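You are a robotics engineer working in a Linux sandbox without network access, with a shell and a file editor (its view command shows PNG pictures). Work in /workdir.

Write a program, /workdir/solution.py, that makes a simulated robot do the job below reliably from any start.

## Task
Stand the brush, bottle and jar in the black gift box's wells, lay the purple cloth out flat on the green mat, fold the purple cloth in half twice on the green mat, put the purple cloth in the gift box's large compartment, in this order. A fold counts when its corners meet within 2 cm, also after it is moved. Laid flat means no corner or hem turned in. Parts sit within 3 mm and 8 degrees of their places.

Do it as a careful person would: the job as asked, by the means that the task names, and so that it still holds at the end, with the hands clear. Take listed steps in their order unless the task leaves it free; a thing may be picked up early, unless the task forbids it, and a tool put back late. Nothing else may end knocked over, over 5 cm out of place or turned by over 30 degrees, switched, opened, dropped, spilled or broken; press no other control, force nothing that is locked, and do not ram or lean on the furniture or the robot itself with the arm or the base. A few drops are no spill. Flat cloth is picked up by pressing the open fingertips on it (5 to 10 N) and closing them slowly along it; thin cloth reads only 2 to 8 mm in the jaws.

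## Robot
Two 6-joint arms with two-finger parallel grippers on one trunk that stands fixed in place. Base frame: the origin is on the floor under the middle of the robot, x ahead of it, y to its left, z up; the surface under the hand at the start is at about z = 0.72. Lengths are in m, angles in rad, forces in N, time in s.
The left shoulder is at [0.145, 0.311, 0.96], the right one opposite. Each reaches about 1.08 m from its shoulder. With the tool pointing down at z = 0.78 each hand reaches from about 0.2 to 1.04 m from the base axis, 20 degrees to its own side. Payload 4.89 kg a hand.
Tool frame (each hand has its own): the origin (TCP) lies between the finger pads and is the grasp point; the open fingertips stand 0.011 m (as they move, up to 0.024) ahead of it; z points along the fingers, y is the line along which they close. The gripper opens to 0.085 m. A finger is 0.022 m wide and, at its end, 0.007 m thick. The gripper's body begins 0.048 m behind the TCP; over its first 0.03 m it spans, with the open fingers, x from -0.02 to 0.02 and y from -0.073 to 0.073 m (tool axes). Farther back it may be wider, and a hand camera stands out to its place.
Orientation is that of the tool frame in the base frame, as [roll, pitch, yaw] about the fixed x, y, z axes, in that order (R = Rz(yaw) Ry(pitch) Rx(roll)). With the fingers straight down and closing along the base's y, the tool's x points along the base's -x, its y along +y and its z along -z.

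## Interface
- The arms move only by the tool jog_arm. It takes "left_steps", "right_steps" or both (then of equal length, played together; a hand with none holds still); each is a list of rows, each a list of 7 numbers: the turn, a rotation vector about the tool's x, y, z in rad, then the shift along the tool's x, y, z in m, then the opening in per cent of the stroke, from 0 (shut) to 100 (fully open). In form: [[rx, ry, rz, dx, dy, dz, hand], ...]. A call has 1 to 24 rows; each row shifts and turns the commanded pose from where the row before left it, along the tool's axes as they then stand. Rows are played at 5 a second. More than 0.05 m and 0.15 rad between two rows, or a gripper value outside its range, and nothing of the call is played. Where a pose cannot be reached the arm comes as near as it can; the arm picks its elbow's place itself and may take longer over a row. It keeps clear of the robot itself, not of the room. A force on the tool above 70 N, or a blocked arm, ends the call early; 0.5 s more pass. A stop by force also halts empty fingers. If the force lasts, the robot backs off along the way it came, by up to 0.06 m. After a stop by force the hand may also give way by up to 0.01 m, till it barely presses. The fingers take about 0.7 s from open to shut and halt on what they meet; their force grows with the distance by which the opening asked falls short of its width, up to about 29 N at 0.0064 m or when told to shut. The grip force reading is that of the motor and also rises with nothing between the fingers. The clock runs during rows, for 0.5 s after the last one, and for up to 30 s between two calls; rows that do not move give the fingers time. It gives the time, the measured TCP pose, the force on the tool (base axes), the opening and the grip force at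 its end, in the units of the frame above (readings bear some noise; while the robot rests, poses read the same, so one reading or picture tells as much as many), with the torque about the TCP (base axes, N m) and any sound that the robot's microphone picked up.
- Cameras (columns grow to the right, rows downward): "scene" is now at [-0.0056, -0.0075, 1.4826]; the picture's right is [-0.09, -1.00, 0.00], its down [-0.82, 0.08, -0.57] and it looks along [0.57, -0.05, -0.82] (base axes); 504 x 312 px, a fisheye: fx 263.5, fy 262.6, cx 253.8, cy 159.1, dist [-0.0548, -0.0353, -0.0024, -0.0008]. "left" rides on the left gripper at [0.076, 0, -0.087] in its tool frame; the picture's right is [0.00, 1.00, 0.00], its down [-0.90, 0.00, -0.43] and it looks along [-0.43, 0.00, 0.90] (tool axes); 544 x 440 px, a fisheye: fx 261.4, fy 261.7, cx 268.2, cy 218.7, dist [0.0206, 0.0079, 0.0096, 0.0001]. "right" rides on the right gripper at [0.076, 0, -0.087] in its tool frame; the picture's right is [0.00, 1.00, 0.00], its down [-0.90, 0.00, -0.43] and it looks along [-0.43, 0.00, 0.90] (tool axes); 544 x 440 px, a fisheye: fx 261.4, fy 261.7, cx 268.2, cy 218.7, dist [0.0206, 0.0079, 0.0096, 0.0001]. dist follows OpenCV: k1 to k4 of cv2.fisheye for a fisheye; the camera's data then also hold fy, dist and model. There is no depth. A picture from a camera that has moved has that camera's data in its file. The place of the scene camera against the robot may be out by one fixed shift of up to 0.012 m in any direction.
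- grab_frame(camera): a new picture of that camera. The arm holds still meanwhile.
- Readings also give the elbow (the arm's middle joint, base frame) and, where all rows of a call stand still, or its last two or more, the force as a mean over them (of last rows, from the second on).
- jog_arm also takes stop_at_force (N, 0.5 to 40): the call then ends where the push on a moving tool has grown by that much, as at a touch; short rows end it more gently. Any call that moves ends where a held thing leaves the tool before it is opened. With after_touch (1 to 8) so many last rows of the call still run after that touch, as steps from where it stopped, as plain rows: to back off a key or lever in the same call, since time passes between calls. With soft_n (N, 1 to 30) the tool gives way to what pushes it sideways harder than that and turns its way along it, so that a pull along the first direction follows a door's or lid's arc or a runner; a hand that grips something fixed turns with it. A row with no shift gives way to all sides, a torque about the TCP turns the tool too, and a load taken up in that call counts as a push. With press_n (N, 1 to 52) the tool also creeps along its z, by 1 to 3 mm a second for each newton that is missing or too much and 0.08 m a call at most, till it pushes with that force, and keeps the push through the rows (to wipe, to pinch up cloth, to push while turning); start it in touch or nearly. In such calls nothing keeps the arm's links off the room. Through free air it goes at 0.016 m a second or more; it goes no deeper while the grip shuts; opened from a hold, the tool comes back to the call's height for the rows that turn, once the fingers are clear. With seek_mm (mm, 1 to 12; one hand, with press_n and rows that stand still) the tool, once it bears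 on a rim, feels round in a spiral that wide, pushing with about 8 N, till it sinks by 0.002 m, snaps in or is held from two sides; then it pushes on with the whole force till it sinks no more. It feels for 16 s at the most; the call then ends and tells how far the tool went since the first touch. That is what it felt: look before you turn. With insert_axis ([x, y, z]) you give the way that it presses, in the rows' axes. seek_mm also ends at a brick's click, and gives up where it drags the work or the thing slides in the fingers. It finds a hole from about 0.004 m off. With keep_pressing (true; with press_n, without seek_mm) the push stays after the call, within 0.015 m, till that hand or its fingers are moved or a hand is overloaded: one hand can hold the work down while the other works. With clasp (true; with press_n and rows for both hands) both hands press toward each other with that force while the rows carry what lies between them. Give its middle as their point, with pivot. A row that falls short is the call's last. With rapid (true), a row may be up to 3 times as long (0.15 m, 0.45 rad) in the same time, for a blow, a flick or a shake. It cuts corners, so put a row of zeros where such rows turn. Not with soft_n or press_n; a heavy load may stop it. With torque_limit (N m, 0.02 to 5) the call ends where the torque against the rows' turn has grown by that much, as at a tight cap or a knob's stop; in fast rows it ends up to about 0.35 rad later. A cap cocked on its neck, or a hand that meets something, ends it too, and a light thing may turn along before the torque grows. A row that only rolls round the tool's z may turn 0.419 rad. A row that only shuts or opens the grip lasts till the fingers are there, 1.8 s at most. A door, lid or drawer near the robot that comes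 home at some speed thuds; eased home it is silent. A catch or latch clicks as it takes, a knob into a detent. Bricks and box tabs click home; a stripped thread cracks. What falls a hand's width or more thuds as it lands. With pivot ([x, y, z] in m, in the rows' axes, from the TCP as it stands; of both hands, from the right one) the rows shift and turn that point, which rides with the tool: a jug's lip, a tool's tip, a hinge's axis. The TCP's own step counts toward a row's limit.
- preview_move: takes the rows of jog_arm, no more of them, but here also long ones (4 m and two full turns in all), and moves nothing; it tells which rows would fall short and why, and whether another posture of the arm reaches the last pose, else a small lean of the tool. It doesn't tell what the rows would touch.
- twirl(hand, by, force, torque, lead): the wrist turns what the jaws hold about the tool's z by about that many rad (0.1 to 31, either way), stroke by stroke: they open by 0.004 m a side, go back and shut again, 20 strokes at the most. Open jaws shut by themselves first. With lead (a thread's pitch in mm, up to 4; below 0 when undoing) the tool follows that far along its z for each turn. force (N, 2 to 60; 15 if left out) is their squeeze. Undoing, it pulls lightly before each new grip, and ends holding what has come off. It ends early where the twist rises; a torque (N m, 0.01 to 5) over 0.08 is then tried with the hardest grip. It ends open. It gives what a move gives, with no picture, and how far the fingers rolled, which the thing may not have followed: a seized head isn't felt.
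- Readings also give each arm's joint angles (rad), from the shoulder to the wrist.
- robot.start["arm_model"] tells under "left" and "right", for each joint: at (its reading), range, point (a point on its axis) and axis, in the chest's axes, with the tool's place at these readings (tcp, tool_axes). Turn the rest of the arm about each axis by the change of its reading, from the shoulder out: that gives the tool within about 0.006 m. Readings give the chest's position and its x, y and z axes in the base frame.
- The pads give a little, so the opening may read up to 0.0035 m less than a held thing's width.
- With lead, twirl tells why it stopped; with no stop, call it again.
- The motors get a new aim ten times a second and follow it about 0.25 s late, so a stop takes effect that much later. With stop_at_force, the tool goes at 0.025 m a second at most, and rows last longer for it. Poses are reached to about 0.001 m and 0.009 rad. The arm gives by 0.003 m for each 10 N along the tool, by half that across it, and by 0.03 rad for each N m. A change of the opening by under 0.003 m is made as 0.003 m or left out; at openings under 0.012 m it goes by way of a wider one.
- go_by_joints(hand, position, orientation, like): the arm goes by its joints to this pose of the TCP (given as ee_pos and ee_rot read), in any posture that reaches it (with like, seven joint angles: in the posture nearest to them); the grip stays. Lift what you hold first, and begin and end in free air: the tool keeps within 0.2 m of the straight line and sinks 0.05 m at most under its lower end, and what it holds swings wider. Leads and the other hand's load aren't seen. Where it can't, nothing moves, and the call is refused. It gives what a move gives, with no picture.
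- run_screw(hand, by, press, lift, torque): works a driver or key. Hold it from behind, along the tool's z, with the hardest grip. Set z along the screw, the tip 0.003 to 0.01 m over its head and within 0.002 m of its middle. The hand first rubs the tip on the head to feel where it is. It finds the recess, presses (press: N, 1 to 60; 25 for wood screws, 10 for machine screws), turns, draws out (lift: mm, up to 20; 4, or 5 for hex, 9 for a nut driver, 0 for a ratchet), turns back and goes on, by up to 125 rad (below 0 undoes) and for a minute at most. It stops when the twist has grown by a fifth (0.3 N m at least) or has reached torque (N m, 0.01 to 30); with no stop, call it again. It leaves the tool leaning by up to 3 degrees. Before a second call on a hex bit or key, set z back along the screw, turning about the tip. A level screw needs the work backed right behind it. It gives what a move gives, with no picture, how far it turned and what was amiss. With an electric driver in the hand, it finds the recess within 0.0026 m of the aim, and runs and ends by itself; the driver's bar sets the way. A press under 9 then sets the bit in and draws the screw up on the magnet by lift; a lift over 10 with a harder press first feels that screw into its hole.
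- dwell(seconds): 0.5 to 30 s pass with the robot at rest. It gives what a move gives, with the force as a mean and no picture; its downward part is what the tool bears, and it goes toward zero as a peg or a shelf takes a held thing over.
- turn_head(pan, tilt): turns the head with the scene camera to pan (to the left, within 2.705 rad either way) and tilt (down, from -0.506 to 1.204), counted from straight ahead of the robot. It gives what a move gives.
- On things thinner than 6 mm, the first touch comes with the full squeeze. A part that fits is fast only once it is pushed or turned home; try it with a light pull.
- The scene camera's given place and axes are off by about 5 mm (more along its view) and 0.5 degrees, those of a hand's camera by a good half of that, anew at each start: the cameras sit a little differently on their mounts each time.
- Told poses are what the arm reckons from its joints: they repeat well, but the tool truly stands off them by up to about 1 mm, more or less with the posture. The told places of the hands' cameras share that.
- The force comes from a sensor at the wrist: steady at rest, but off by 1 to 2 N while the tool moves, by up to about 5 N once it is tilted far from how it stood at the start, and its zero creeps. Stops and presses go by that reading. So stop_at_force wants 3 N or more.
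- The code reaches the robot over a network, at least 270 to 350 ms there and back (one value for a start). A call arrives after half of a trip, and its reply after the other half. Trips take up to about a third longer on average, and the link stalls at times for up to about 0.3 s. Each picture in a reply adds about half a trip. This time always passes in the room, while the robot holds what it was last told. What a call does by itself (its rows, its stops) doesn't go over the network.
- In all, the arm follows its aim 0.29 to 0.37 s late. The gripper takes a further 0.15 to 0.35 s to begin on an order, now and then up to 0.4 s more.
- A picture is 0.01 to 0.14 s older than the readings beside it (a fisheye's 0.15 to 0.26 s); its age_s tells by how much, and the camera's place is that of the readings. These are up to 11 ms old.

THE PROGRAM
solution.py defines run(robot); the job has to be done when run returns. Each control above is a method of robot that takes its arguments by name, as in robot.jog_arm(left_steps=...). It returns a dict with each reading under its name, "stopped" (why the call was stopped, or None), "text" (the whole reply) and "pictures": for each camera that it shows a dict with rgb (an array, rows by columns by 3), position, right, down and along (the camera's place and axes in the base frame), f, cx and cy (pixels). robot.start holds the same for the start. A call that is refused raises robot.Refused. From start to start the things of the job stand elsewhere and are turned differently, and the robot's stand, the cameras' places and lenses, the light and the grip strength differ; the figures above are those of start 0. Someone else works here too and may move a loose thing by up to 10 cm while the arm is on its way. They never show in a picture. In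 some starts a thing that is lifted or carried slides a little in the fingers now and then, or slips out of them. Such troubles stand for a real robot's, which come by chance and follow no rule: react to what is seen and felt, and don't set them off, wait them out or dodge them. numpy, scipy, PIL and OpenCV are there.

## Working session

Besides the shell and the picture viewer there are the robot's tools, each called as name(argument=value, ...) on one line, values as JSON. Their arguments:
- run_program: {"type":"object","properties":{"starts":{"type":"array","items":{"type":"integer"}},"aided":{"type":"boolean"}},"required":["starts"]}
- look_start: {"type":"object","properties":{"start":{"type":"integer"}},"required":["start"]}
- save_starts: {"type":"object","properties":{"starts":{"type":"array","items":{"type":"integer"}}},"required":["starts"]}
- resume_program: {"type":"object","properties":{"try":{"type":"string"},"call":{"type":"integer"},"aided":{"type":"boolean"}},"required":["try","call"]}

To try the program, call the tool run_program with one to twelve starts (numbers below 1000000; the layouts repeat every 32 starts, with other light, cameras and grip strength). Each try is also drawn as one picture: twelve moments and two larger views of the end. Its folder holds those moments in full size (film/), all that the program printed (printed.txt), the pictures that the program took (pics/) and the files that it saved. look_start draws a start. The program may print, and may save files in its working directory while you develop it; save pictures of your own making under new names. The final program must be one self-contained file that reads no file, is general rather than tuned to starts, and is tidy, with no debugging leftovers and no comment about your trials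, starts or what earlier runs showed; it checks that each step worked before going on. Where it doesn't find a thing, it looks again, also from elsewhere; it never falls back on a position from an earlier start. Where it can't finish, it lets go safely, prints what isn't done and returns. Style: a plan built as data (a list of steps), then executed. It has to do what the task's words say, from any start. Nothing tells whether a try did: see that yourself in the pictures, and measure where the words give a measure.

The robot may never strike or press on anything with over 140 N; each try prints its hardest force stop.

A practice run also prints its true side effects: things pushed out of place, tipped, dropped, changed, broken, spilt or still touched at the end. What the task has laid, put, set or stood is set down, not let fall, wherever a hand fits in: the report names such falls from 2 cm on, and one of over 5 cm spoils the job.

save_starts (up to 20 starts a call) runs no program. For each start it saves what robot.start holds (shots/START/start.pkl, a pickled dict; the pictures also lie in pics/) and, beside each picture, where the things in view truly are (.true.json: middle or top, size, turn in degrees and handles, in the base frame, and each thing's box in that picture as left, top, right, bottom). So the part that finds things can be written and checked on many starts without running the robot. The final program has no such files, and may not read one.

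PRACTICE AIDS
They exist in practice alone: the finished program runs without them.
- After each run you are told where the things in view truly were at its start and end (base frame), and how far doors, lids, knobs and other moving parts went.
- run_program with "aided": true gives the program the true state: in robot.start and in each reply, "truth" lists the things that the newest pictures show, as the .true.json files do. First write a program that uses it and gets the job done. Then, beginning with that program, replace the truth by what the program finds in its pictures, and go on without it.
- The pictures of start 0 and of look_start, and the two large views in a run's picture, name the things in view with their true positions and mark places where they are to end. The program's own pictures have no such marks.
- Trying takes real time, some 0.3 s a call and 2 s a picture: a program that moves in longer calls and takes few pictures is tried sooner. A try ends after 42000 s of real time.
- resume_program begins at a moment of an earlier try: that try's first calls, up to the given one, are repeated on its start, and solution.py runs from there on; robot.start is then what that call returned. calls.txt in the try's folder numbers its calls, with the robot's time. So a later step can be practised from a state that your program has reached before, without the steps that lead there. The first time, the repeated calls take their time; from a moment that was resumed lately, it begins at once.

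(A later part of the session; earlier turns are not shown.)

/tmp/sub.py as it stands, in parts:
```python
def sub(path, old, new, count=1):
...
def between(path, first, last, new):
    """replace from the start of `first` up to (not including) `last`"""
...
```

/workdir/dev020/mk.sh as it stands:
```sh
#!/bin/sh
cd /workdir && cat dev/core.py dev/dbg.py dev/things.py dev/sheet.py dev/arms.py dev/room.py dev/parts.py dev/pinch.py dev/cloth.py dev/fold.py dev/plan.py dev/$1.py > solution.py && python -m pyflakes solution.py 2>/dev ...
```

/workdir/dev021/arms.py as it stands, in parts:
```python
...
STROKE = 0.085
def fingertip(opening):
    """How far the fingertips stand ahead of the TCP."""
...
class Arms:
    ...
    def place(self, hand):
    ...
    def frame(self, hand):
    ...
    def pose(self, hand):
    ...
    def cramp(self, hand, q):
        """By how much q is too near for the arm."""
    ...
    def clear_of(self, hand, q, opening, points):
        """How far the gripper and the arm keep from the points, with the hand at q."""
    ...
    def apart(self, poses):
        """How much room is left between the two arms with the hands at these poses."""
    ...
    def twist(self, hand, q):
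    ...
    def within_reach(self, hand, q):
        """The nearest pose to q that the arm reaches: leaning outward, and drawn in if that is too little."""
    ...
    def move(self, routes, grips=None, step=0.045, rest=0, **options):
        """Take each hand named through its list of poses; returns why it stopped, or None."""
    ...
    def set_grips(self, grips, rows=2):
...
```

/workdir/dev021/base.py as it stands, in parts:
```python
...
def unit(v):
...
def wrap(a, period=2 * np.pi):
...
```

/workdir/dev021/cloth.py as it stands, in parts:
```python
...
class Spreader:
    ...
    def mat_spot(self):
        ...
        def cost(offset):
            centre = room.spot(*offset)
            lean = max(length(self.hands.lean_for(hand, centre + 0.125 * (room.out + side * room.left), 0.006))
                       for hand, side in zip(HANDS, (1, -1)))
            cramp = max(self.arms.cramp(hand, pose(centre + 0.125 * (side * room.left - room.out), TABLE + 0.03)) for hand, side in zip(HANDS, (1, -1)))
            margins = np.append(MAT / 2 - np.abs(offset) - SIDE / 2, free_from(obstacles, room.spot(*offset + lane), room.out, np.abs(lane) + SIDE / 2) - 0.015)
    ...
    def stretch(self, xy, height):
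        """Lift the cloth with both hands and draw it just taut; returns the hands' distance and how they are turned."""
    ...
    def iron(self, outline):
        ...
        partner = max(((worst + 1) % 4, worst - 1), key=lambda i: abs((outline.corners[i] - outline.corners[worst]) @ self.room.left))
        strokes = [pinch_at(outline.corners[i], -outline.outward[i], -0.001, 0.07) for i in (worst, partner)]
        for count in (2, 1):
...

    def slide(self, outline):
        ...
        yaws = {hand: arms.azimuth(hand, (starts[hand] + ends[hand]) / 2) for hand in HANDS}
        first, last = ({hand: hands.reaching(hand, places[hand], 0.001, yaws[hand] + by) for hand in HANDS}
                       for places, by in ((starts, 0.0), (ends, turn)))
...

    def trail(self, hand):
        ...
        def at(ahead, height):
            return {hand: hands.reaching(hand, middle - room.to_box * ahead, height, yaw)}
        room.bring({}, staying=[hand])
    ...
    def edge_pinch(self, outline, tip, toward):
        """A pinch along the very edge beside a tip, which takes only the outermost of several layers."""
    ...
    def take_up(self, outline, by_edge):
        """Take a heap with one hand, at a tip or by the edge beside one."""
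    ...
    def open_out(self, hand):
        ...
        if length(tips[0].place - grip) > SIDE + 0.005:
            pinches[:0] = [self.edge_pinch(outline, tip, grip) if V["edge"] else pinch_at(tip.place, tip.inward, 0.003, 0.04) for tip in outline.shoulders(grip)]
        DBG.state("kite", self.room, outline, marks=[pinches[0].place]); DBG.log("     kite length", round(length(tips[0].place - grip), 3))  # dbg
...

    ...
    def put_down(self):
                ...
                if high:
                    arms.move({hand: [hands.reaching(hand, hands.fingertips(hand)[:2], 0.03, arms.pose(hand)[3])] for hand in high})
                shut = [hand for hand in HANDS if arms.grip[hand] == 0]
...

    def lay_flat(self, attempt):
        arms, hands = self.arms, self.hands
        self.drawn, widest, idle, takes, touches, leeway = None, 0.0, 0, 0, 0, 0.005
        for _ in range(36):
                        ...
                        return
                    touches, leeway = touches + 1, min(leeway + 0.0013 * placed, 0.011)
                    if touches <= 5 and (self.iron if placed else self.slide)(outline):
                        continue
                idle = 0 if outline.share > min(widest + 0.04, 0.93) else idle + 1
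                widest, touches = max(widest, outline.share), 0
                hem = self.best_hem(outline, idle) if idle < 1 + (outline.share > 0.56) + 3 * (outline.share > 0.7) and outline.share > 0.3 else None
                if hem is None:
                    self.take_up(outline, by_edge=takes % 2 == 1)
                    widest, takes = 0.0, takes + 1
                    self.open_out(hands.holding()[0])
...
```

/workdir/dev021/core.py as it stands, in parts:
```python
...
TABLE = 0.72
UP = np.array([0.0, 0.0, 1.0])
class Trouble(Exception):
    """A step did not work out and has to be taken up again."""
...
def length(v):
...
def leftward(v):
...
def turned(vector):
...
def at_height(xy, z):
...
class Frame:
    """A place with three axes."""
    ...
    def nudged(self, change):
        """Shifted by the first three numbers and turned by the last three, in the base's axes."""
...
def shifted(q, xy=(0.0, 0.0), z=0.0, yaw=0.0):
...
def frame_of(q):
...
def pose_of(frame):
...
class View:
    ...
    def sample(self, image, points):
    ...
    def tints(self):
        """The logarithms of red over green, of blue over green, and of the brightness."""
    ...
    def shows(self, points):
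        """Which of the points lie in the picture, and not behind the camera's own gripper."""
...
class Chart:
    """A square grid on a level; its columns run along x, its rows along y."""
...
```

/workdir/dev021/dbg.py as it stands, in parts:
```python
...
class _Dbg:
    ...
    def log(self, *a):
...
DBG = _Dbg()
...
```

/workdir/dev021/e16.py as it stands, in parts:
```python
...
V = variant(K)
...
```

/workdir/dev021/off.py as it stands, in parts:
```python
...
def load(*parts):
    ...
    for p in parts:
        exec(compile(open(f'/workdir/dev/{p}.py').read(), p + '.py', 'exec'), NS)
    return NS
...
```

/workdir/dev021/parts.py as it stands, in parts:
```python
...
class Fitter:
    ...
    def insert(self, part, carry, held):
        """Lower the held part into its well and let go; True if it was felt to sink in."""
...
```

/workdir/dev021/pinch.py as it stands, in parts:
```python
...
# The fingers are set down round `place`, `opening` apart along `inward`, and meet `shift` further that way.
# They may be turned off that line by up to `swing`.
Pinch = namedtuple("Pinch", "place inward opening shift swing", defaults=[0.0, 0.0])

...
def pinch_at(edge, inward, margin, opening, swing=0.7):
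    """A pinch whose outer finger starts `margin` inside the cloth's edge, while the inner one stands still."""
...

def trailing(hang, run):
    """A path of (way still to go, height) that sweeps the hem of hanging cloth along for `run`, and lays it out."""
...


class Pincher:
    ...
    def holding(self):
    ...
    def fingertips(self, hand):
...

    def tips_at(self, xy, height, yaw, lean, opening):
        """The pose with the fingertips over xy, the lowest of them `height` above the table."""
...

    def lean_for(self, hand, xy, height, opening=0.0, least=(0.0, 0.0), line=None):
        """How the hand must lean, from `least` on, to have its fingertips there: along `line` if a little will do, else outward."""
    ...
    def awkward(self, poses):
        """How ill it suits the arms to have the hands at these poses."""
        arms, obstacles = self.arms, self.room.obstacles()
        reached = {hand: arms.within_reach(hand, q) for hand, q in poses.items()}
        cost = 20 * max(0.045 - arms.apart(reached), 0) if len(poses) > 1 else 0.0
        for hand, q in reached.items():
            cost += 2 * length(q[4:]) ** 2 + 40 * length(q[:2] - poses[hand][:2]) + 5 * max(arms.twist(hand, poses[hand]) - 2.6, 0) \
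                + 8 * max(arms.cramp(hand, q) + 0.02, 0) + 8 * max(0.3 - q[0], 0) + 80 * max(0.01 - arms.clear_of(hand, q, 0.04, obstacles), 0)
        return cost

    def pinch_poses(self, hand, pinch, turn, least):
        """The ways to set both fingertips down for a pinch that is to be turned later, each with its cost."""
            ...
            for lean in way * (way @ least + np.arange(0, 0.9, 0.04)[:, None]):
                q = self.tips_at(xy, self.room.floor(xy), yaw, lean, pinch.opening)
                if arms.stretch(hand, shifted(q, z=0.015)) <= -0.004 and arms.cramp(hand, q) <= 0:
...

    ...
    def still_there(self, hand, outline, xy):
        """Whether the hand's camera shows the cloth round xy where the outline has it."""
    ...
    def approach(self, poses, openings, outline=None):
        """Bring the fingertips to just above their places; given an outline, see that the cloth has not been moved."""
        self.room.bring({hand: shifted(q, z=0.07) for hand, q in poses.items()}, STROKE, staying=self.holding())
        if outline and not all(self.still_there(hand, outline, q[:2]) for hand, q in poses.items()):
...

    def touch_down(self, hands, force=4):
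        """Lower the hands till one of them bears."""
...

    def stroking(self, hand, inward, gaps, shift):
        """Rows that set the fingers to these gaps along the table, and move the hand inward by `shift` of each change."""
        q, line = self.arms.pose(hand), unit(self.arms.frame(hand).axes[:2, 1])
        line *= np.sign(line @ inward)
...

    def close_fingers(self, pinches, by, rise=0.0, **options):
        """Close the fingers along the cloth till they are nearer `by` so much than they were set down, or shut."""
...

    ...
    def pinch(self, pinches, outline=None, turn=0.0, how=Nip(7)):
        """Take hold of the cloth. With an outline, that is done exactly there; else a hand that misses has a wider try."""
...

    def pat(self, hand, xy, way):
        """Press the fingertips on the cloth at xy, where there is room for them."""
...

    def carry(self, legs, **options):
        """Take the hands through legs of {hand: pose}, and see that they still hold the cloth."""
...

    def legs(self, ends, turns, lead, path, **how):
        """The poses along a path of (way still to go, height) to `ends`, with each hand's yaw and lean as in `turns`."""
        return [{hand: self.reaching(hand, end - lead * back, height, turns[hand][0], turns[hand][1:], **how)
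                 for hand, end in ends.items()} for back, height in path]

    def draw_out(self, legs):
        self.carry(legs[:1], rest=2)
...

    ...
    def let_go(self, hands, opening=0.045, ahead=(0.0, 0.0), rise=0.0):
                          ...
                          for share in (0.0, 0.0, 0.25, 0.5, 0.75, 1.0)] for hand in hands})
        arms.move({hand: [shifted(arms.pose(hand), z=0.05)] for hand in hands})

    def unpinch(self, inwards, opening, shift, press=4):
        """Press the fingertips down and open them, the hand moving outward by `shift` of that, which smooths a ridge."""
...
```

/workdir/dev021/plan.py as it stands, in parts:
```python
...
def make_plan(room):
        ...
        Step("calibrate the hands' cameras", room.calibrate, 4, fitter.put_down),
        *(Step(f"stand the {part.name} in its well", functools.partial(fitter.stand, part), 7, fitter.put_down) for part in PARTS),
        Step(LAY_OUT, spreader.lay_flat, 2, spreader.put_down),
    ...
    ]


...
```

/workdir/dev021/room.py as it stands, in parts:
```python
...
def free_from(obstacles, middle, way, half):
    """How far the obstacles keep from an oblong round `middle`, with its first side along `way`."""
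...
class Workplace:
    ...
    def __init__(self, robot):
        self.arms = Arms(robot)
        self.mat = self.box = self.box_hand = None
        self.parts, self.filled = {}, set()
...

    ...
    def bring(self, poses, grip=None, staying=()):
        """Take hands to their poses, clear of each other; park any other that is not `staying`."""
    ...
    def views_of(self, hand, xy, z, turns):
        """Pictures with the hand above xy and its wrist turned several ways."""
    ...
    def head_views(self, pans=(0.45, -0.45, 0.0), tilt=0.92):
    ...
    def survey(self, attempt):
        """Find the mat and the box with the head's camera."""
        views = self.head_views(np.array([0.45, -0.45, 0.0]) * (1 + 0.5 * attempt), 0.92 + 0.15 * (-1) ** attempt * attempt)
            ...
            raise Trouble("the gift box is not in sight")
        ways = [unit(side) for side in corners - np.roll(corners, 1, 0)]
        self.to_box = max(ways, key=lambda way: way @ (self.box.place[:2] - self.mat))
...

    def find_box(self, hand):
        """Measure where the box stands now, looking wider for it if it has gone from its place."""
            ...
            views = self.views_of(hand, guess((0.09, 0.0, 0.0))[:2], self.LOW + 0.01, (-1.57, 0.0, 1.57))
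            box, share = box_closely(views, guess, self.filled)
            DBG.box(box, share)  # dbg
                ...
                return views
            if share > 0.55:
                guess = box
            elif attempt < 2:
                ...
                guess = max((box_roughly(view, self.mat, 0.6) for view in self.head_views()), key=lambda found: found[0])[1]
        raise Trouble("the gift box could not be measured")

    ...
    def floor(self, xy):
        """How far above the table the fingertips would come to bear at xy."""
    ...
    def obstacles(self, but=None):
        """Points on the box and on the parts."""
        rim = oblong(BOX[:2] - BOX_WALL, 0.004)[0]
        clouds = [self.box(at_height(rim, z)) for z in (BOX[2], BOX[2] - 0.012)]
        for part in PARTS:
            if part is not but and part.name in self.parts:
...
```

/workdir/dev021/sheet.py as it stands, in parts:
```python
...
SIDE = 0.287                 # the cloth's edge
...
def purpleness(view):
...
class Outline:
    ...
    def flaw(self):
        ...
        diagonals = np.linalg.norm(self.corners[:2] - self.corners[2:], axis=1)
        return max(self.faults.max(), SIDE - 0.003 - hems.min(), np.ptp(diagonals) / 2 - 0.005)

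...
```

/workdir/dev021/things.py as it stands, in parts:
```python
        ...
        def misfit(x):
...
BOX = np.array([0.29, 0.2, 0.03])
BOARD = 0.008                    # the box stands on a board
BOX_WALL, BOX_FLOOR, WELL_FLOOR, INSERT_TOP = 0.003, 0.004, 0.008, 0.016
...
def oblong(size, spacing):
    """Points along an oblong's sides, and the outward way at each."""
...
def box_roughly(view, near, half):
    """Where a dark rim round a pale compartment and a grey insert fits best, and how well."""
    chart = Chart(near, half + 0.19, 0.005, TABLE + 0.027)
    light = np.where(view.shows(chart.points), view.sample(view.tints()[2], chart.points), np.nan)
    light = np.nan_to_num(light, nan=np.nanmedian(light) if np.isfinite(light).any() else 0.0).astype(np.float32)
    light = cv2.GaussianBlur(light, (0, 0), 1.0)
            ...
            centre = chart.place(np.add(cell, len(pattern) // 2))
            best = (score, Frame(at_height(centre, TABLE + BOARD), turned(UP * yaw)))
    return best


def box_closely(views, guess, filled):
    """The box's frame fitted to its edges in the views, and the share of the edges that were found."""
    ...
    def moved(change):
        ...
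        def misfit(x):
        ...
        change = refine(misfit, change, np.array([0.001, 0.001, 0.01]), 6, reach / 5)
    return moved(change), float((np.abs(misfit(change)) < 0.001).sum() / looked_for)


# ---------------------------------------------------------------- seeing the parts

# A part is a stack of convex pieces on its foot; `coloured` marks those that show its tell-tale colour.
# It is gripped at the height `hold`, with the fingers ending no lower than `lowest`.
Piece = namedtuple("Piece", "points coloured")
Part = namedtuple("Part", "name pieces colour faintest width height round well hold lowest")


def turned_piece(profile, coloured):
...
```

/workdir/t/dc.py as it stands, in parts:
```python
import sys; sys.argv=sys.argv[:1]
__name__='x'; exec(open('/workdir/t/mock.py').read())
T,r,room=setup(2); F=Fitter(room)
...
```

View /workdir/v/a.png

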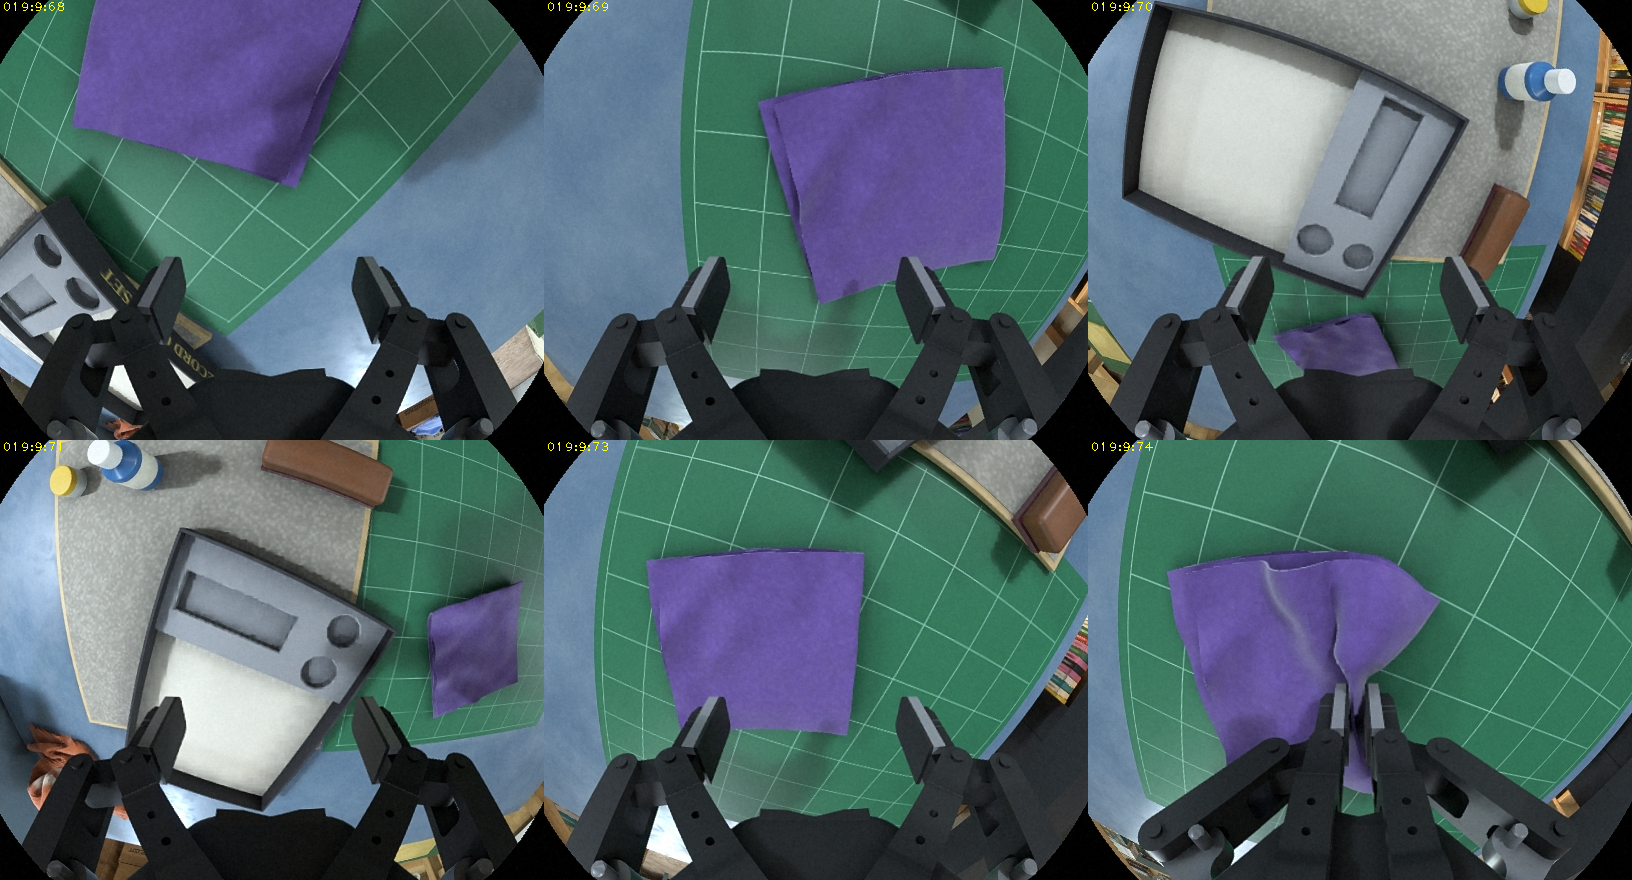

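```bash
cd /workdir; cat > /tmp/ed.py <<'E'
import sys; sys.path.insert(0,'/workdir/t')
from sub import *
D='/workdir/dev/'
# ---- things
sub(D+'things.py','BOARD = 0.008                    # the box stands on a board','BOARD = np.array([0.31, 0.34, 0.008])    # the box stands on a board')
sub(D+'things.py','''    light = np.where(view.shows(chart.points), view.sample(view.tints()[2], chart.points), np.nan)
''','''    light = view.tints()[2]
    light = np.where(purpleness(view) > 0, np.percentile(light, 90), light)       # the cloth may lie in the compartment
    light = np.where(view.shows(chart.points), view.sample(light.astype(np.float32), chart.points), np.nan)
''')
sub(D+'things.py','''Frame(at_height(centre, TABLE + BOARD), turned(UP * yaw)))
    return best
''','''Frame(at_height(centre, TABLE + BOARD[2]), turned(UP * yaw)))
    return best


def board_edge(views, near):
    """Points along the edge of the board: the oblong of its size that is least like the blue table."""
    chart, warmth, best = Chart(near, 0.42, 0.005, TABLE + BOARD[2]), [], (-np.inf,)
    for view in views:
        red, blue, _ = view.tints()
        warmth.append(view.shows(chart.points) * view.sample(np.clip(red - blue + 0.3, 0, 0.3) * (red > -0.15), chart.points))
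    around = Chart((0, 0), 0.2525, chart.cell).points + chart.cell / 2
    for yaw in np.radians(np.arange(0, 180, 3)):
        beyond = (np.abs(around @ turned(UP * yaw)) - BOARD / 2)[..., :2].max(-1)
        pattern = np.select([beyond > 0.02, beyond > 0, beyond > -0.02], [0.0, -1.0, 1.0], 0.1)
        _, score, _, cell = cv2.minMaxLoc(cv2.matchTemplate(np.float32(np.max(warmth, 0)), np.float32(pattern), cv2.TM_CCORR))
        if score > best[0]:
            best = (score, Frame(at_height(chart.place(np.add(cell, len(pattern) // 2)), chart.z), turned(UP * yaw)))
    return best[1](at_height(oblong(BOARD[:2], 0.01)[0], 0.0))
''')
sub(D+'things.py','''    return moved(change), float((np.abs(misfit(change)) < 0.001).sum() / looked_for)
''','''    return moved(change), float((np.abs(misfit(change)) < 0.001).sum() / looked_for)


def box_nearby(views, guess, filled):
    """The same, where the box may stand a few centimetres off the guess."""
    best = box_closely(views, guess, filled)
    for shift in itertools.product(np.linspace(-0.036, 0.036, 5), repeat=2):
        if best[1] < 0.8:
            best = max(best, box_closely(views, guess.nudged(np.append(shift, np.zeros(4))), filled), key=lambda found: found[1])
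    return best
''')
# ---- room
sub(D+'room.py','self.mat = self.box = self.box_hand = None','self.mat = self.box = self.board = self.box_hand = None')
sub(D+'room.py','''        ways = [unit(side) for side''','''        self.board = board_edge(views, self.box.place)
        ways = [unit(side) for side''')
sub(D+'room.py','"""Find the mat and the box with the head\'s camera."""','"""Find the mat, the box and its board with the head\'s camera."""')
sub(D+'room.py','box, share = box_closely(views, guess, self.filled)','box, share = box_nearby(views, guess, self.filled)')
between(D+'room.py','''            if share > 0.55:
                guess = box''','''        raise Trouble("the gift box could not be measured")''','''            guess = box if share > 0.55 else self.spot_box(hand, attempt)
''')
sub(D+'room.py','''    def find_box(self, hand):''','''    def spot_box(self, hand, attempt):
        """Roughly where the box has gone, as seen from high above it or else by the head."""
        score, box = box_roughly(self.views_of(hand, self.box.place[:2], self.HIGH, [1.5 * (attempt % 2)])[0], self.box.place, 0.15)
        if score < 0.5 or attempt > 1:
            score, box = max((box_roughly(view, self.box.place, 0.2) for view in self.head_views()), key=lambda found: found[0])
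        DBG.log("spot box", score, box.place)  # dbg
        return box if score > 0.5 else self.box

    def find_box(self, hand):''')
sub(D+'room.py','''        """Points on the box and on the parts."""''','''        """Points on the box, the parts and the board; for work on a part, without that part and the board."""''')
sub(D+'room.py','''BOX[2] - 0.012)]
''','''BOX[2] - 0.012)] + [self.board] * (but is None)
''')
# ---- pinch
sub(D+'pinch.py','''# They may be turned off that line by up to `swing`.
Pinch = namedtuple("Pinch", "place inward opening shift swing", defaults=[0.0, 0.0])''','''# They may be turned off that line by up to `swing`, and are tipped to point inward by `tip`.
Pinch = namedtuple("Pinch", "place inward opening shift swing tip", defaults=[0.0, 0.0, 0.0])''')
sub(D+'pinch.py','''def trailing(hang, run):''','''def tipped(turn, lead, tip):
    """A hand's yaw and lean with its fingers tipped to point back from the way `lead`, which lowers the finger ahead."""
    axes = turned(at_height(leftward(lead), 0) * tip) @ frame_of(pose((0, 0), 0, turn[0], turn[1:])).axes
    q = pose_of(Frame((0, 0, 0), axes))
    return np.append(turn[0] + wrap(q[3] - turn[0]), q[4:])


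def trailing(hang, run):''')
between(D+'pinch.py','    def tips_at(','    def pinch_poses(','''    def tips_at(self, xy, height, turn, opening):
        """The pose with this yaw and lean that has the fingertips over xy, the lowest of them `height` above the table."""
        axes = frame_of(pose(xy, 0, turn[0], turn[1:])).axes
        rise = np.abs(axes[2, :2]) @ (0.011, opening / 2 + 0.007)
        return np.append(at_height(xy, TABLE + height + rise) - axes[:, 2] * fingertip(opening), turn)

    def leaning(self, hand, xy, height, turn=(0.0, 0.0, 0.0), opening=0.0, line=None):
        """The same, leaning further where the arm needs it: along `line` if a little will do, else outward."""
        outward, steps = unit(xy - self.arms.shoulder[hand][:2]), np.arange(0, 0.9 + 2 * min(height, 0.15), 0.02)[:, None]
        leans = steps * outward if line is None else np.vstack([steps[:40] * line * np.sign(line @ outward), steps * outward])
        for lean in leans:
            q = self.tips_at(xy, height, turn + np.append(0, lean), opening)
            if self.arms.stretch(hand, q) <= 0:
                break
        return q

    def reaching(self, hand, xy, height, turn, opening=0.0, line=None):
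        """The same, and higher where the gripper would meet something."""
        obstacles = self.room.obstacles()
        for extra in np.arange(0, 0.1, 0.004):
            q = self.leaning(hand, xy, height + extra, turn, opening, line)
            if self.arms.clear_of(hand, q, opening, obstacles) > -0.003:
                break
        return q

    def awkward(self, poses, across=np.eye(2)):
        """How ill it suits the arms to have the hands at these poses; only their lean `across` counts."""
        arms, obstacles = self.arms, self.room.obstacles()
        reached = {hand: arms.within_reach(hand, q) for hand, q in poses.items()}
        cost = 20 * max(0.045 - arms.apart(reached), 0) if len(poses) > 1 else 0.0
        for hand, q in reached.items():
            tool = frame_of(q)
            free = arms.clear_of(hand, shifted(q, z=0.02 * abs(tool.axes[2, 1])), 0.04, obstacles)
            nearest = min(q[0], tool(-UP * arms.WRIST_BACK)[0] + 0.03)
            cost += 2 * length(q[4:] @ across) ** 2 + 40 * length(q[:2] - poses[hand][:2]) + 5 * max(arms.twist(hand, poses[hand]) - 2.6, 0) \\
                + 8 * max(arms.cramp(hand, q) + 0.02, 0) + 8 * max(0.3 - nearest, 0) + 80 * max(0.01 - free, 0)
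        return cost

''')
sub(D+'pinch.py','q = self.tips_at(xy, self.room.floor(xy), yaw, lean, pinch.opening)','q = self.tips_at(xy, self.room.floor(xy), tipped(np.append(yaw, lean), -pinch.inward, pinch.tip), pinch.opening)')
between(D+'pinch.py','''        self.room.bring({hand: shifted(q, z=0.07) for hand, q in poses.items()}''','    def touch_down(','''        arms, obstacles = self.arms, self.room.obstacles()
        heights = {hand: next((z for z in (0.07, 0.1) if arms.clear_of(hand, shifted(q, z=z), STROKE, obstacles) > 0.008), 0.13) for hand, q in poses.items()}
        self.room.bring({hand: shifted(q, z=heights[hand]) for hand, q in poses.items()}, STROKE, staying=self.holding())
        if outline and not all(self.still_there(hand, outline, q[:2]) for hand, q in poses.items()):
            raise Trouble("the purple cloth has been moved")
        arms.set_grips(openings, 1)
        arms.move({hand: [shifted(q, z=0.035), shifted(q, z=0.016)] for hand, q in poses.items()}, rest=2)

''')
between(D+'pinch.py','''        q, line = self.arms.pose(hand), unit(''','    def close_fingers(','''        q, line = self.arms.pose(hand), self.arms.frame(hand).axes[:, 1]
        level = line[:2] * np.sign(line[:2] @ inward)
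        return [(shifted(q, level * shift * (gaps[0] - gap), fingertip(gap) - fingertip(gaps[0]) - abs(line[2]) * (gaps[0] - gap) / 2), gap) for gap in gaps]

''')
between(D+'pinch.py','    def pat(','    def carry(','')
between(D+'pinch.py','    def legs(','    def draw_out(','''    def legs(self, ends, turns, lead, path, **how):
        """The poses along a path of (way still to go, height, tip) to `ends`, with each hand's yaw and lean as in `turns`."""
        return [{hand: self.reaching(hand, end - lead * back, height, tipped(turns[hand], lead, sum(tip)), **how)
                 for hand, end in ends.items()} for back, height, *tip in path]

''')
sub(D+'pinch.py','''        arms.move({hand: [shifted(arms.pose(hand), z=0.05)] for hand in hands})

    def unpinch''','''        arms.move({hand: [arms.pose(hand) - np.append(0.05 * arms.frame(hand).axes[:, 2], np.zeros(3))] for hand in hands}, step=0.02)

    def unpinch''')
# ---- cloth
sub(D+'cloth.py','lean = max(length(self.hands.lean_for(hand, centre + 0.125 * (room.out + side * room.left), 0.006))','lean = max(length(self.hands.leaning(hand, centre + 0.125 * (room.out + side * room.left), 0.006)[4:])')
sub(D+'cloth.py','hands.reaching(hand, places[hand], 0.001, yaws[hand] + by)','hands.reaching(hand, places[hand], 0.001, (yaws[hand] + by, 0, 0))')
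sub(D+'cloth.py','hands.reaching(hand, middle - room.to_box * ahead, height, yaw)','hands.reaching(hand, middle - room.to_box * ahead, height, (yaw, 0, 0))')
sub(D+'cloth.py','hands.fingertips(hand)[:2], 0.03, arms.pose(hand)[3])','hands.fingertips(hand)[:2], 0.03, (arms.pose(hand)[3], 0, 0))')
sub(D+'cloth.py','-0.001, 0.07) for i in (worst, partner)]','-0.001, 0.07)._replace(tip=-0.025) for i in (worst, partner)]')
sub(D+'cloth.py','''        if abs(turn) > 0.4 or free_from(room.obstacles(), (goal + outline.middle) / 2, room.out, (SIDE / 2, SIDE / 2)) < 0.01 \\
                or max(hands.awkward(first), hands.awkward(last)) > 1.5:''','''        free = min(free_from(room.obstacles(), xy, room.out, (SIDE / 2, SIDE / 2)) for xy in np.linspace(outline.middle, goal, 5)[1:-1])
        if abs(turn) > 0.4 or free < 0.005 or max(hands.awkward(first), hands.awkward(last)) > 1.5:''')
sub(D+'cloth.py','''        self.drawn, widest, idle, takes, touches, leeway = None, 0.0, 0, 0, 0, 0.005''','''        self.drawn, widest, idle, takes, touches, stubborn, leeway = None, 0.0, 0, 0, 0, 0, 0.005 + 0.01 * attempt''')
sub(D+'cloth.py','''                    touches, leeway = touches + 1, min(leeway + 0.0013 * placed, 0.011)
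                    if touches <= 5 and (self.iron if placed else self.slide)(outline):
                        continue
''','''                    touches, leeway = touches + 1, leeway + placed * np.interp(leeway, (0.009, 0.011, 0.018), (0.0015, 0.0005, 0.0))
                    if touches <= 4 and (self.iron if placed else self.slide)(outline):
                        continue
                    stubborn += placed
''')
sub(D+'cloth.py','''                if hem is None:
                    self.take_up(outline, by_edge=takes % 2 == 1)
                    widest, takes = 0.0, takes + 1''','''                if hem is None or stubborn == 2:
                    self.take_up(outline, by_edge=takes % 2 == 1)
                    widest, takes, stubborn = 0.0, takes + 1, 0''')
sub(D+'cloth.py','self.edge_pinch(outline, tip, grip) if V["edge"] else pinch_at(tip.place, tip.inward, 0.003, 0.04) for tip','self.edge_pinch(outline, tip, grip) if V["edge"] else pinch_at(tip.place, tip.inward, 0.003, 0.04) for tip')
sub(D+'sheet.py','np.ptp(diagonals) / 2 - 0.005)','np.ptp(diagonals) / 2 - 0.005, np.ptp(self.sides) - 0.007)')
sub(D+'plan.py','functools.partial(fitter.stand, part), 7,','functools.partial(fitter.stand, part), 10,')
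E
python3 /tmp/ed.py; grep -n "BOARD\b" dev/{things,room,parts,pinch,cloth,fold,dbg}.py; grep -n "lean_for\|tips_at\|reaching(" dev/{pinch,cloth,fold,parts}.py | cut -c1-150; grep -h -A1 "flat v" runs/02[01]_*/log.txt | grep seen | cut -c8-100 | head -40; grep -h "press (0" runs/021*/log.txt | cut -c1-150
```

```text
dev/things.py:58:BOARD = np.array([0.31, 0.34, 0.008])    # the box stands on a board
dev/things.py:106:            best = (score, Frame(at_height(centre, TABLE + BOARD[2]), turned(UP * yaw)))
dev/things.py:112:    chart, warmth, best = Chart(near, 0.42, 0.005, TABLE + BOARD[2]), [], (-np.inf,)
dev/things.py:118:        beyond = (np.abs(around @ turned(UP * yaw)) - BOARD / 2)[..., :2].max(-1)
dev/things.py:123:    return best[1](at_height(oblong(BOARD[:2], 0.01)[0], 0.0))
dev/pinch.py:75:    def tips_at(self, xy, height, turn, opening):
dev/pinch.py:86:            q = self.tips_at(xy, height, turn + np.append(0, lean), opening)
dev/pinch.py:91:    def reaching(self, hand, xy, height, turn, opening=0.0, line=None):
dev/pinch.py:122:                q = self.tips_at(xy, self.room.floor(xy), tipped(np.append(yaw, lean), -pinch.inward, pinch.tip), pinch.opening)
dev/pinch.py:240:        return [{hand: self.reaching(hand, end - lead * back, height, tipped(turns[hand], lead, sum(tip)), **how)
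dev/cloth.py:118:        first, last = ({hand: hands.reaching(hand, places[hand], 0.001, (yaws[hand] + by, 0, 0)) for hand in HANDS}
dev/cloth.py:139:            return {hand: hands.reaching(hand, middle - room.to_box * ahead, height, (yaw, 0, 0))}
dev/cloth.py:220:                    arms.move({hand: [hands.reaching(hand, hands.fingertips(hand)[:2], 0.03, (arms.pose(hand)[3], 0, 0))] for hand in
dev/fold.py:33:        leans = [self.hands.lean_for(hand, q[:2], q[2] - TABLE - fingertip(0), 0.0, q[4:], lead) - q[4:] for hand, q in poses.items()]
dev/fold.py:170:            last, first = (hands.reaching(hand, finish - back * lead, height, yaw, lean, line=lead) for back, height in ((0.0, 0.02), 
     seen 1.02 [285 291 291 294] gaps [6 4 3 4] flaw 6.4
     seen 1.01 [290 289 291 286] gaps [4 9 0 5] flaw 10.3
     seen 1.02 [292 287 288 295] gaps [2 6 3 3] flaw 5.5
     seen 1.01 [293 291 285 286] gaps [0 4 2 2] flaw 4.3
     seen 1.01 [290 293 286 286] gaps [2 2 3 4] flaw 4.3
     seen 1.02 [294 288 290 290] gaps [ 4  4  3 -1] flaw 4.3
     seen 1.01 [294 287 284 291] gaps [6 4 3 0] flaw 6.0
     seen 0.99 [285 279 286 295] gaps [ 7  0  2 -1] flaw 6.7
     seen 1.03 [295 291 290 291] gaps [3 4 3 3] flaw 4.5
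     seen 0.99 [280 291 291 280] gaps [ 0  1  3 -1] [ 0  1  3 -1] flaw 3.2
     seen 1.01 [297 291 286 285] gaps [4 5 5 2] [4 5 5 2] flaw 5.3
     seen 1.03 [291 290 292 292] gaps [3 5 0 2] [3 5 0 2] flaw 5.0
     seen 1.02 [295 287 287 293] gaps [4 3 3 7] [4 3 3 7] flaw 6.7
     seen 1.03 [291 289 292 291] gaps [3 0 4 1] [3 0 4 1] flaw 4.3
     seen 1.02 [288 281 292 296] gaps [ 1 -1  0  3] [1 1 0 3] flaw 3.3
     seen 1.0 [285 295 287 282] gaps [0 2 3 0] [0 2 3 0] flaw 7.4
     seen 0.98 [283 280 290 287] gaps [5 3 2 4] [5 3 2 4] flaw 6.2
     seen 0.96 [278 286 280 283] gaps [5 4 7 2] [5 4 7 2] flaw 15.5
     seen 1.02 [292 290 287 288] gaps [3 1 1 2] [3 1 1 2] flaw 2.8
     seen 1.02 [292 291 287 288] gaps [2 0 1 1] [2 0 1 1] flaw 2.9
     seen 1.01 [290 290 290 283] gaps [ 4  3  5 -3] [ 4  3  5 -3] flaw 5.4
     seen 1.03 [290 291 290 293] gaps [6 1 2 3] [6 1 2 3] flaw 6.2
 723.2      press (0, 0.0, 0.002) [('left', [0.4, 0.0, 1.4], [0.04, 0.05, 0.01], 0.0047, 0.0425)]
 888.6      press (0, 0.0, 0.002) [('left', [-0.2, 1.0, 1.6], [-0.06, 0.02, -0.02], 0.0047, 0.0424)]
1100.9      press (0, 0.0, 0.002) [('right', [-0.3, -2.0, 2.9], [0.21, 0.01, 0.02], 0.0036, 0.0424)]
 886.0      press (0, 0.0, 0.002) [('left', [0.2, 0.9, 2.8], [-0.09, -0.03, 0.03], 0.0041, 0.0421)]
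 996.0      press (0, 0.0, 0.002) [('right', [-1.2, 0.2, 0.0], [0.0, -0.16, -0.02], 0.004, 0.0424)]
 914.3      press (0, 0.0, 0.002) [('right', [-0.3, 0.1, 2.5], [-0.04, -0.01, -0.02], 0.0041, 0.0419)]
 821.2      press (0, 0.0, 0.002) [('right', [-0.8, -1.0, 2.0], [0.1, -0.18, 0.0], 0.0039, 0.0424)]
 922.2      press (0, 0.0, 0.002) [('right', [-0.7, -0.9, 1.8], [0.14, -0.08, 0.02], 0.0155, 0.0424)]
1122.6      press (0, 0.0, 0.002) [('right', [-1.7, -0.2, 2.5], [-0.01, -0.23, 0.0], 0.0042, 0.042)]
 815.4      press (0, 0.0, 0.002) [('right', [-0.2, -0.6, 2.7], [0.05, 0.02, -0.01], 0.0038, 0.0419)]
 760.2      press (0, 0.0, 0.002) [('right', [-0.9, 0.0, 1.9], [-0.01, -0.11, -0.01], 0.0048, 0.042)]
```

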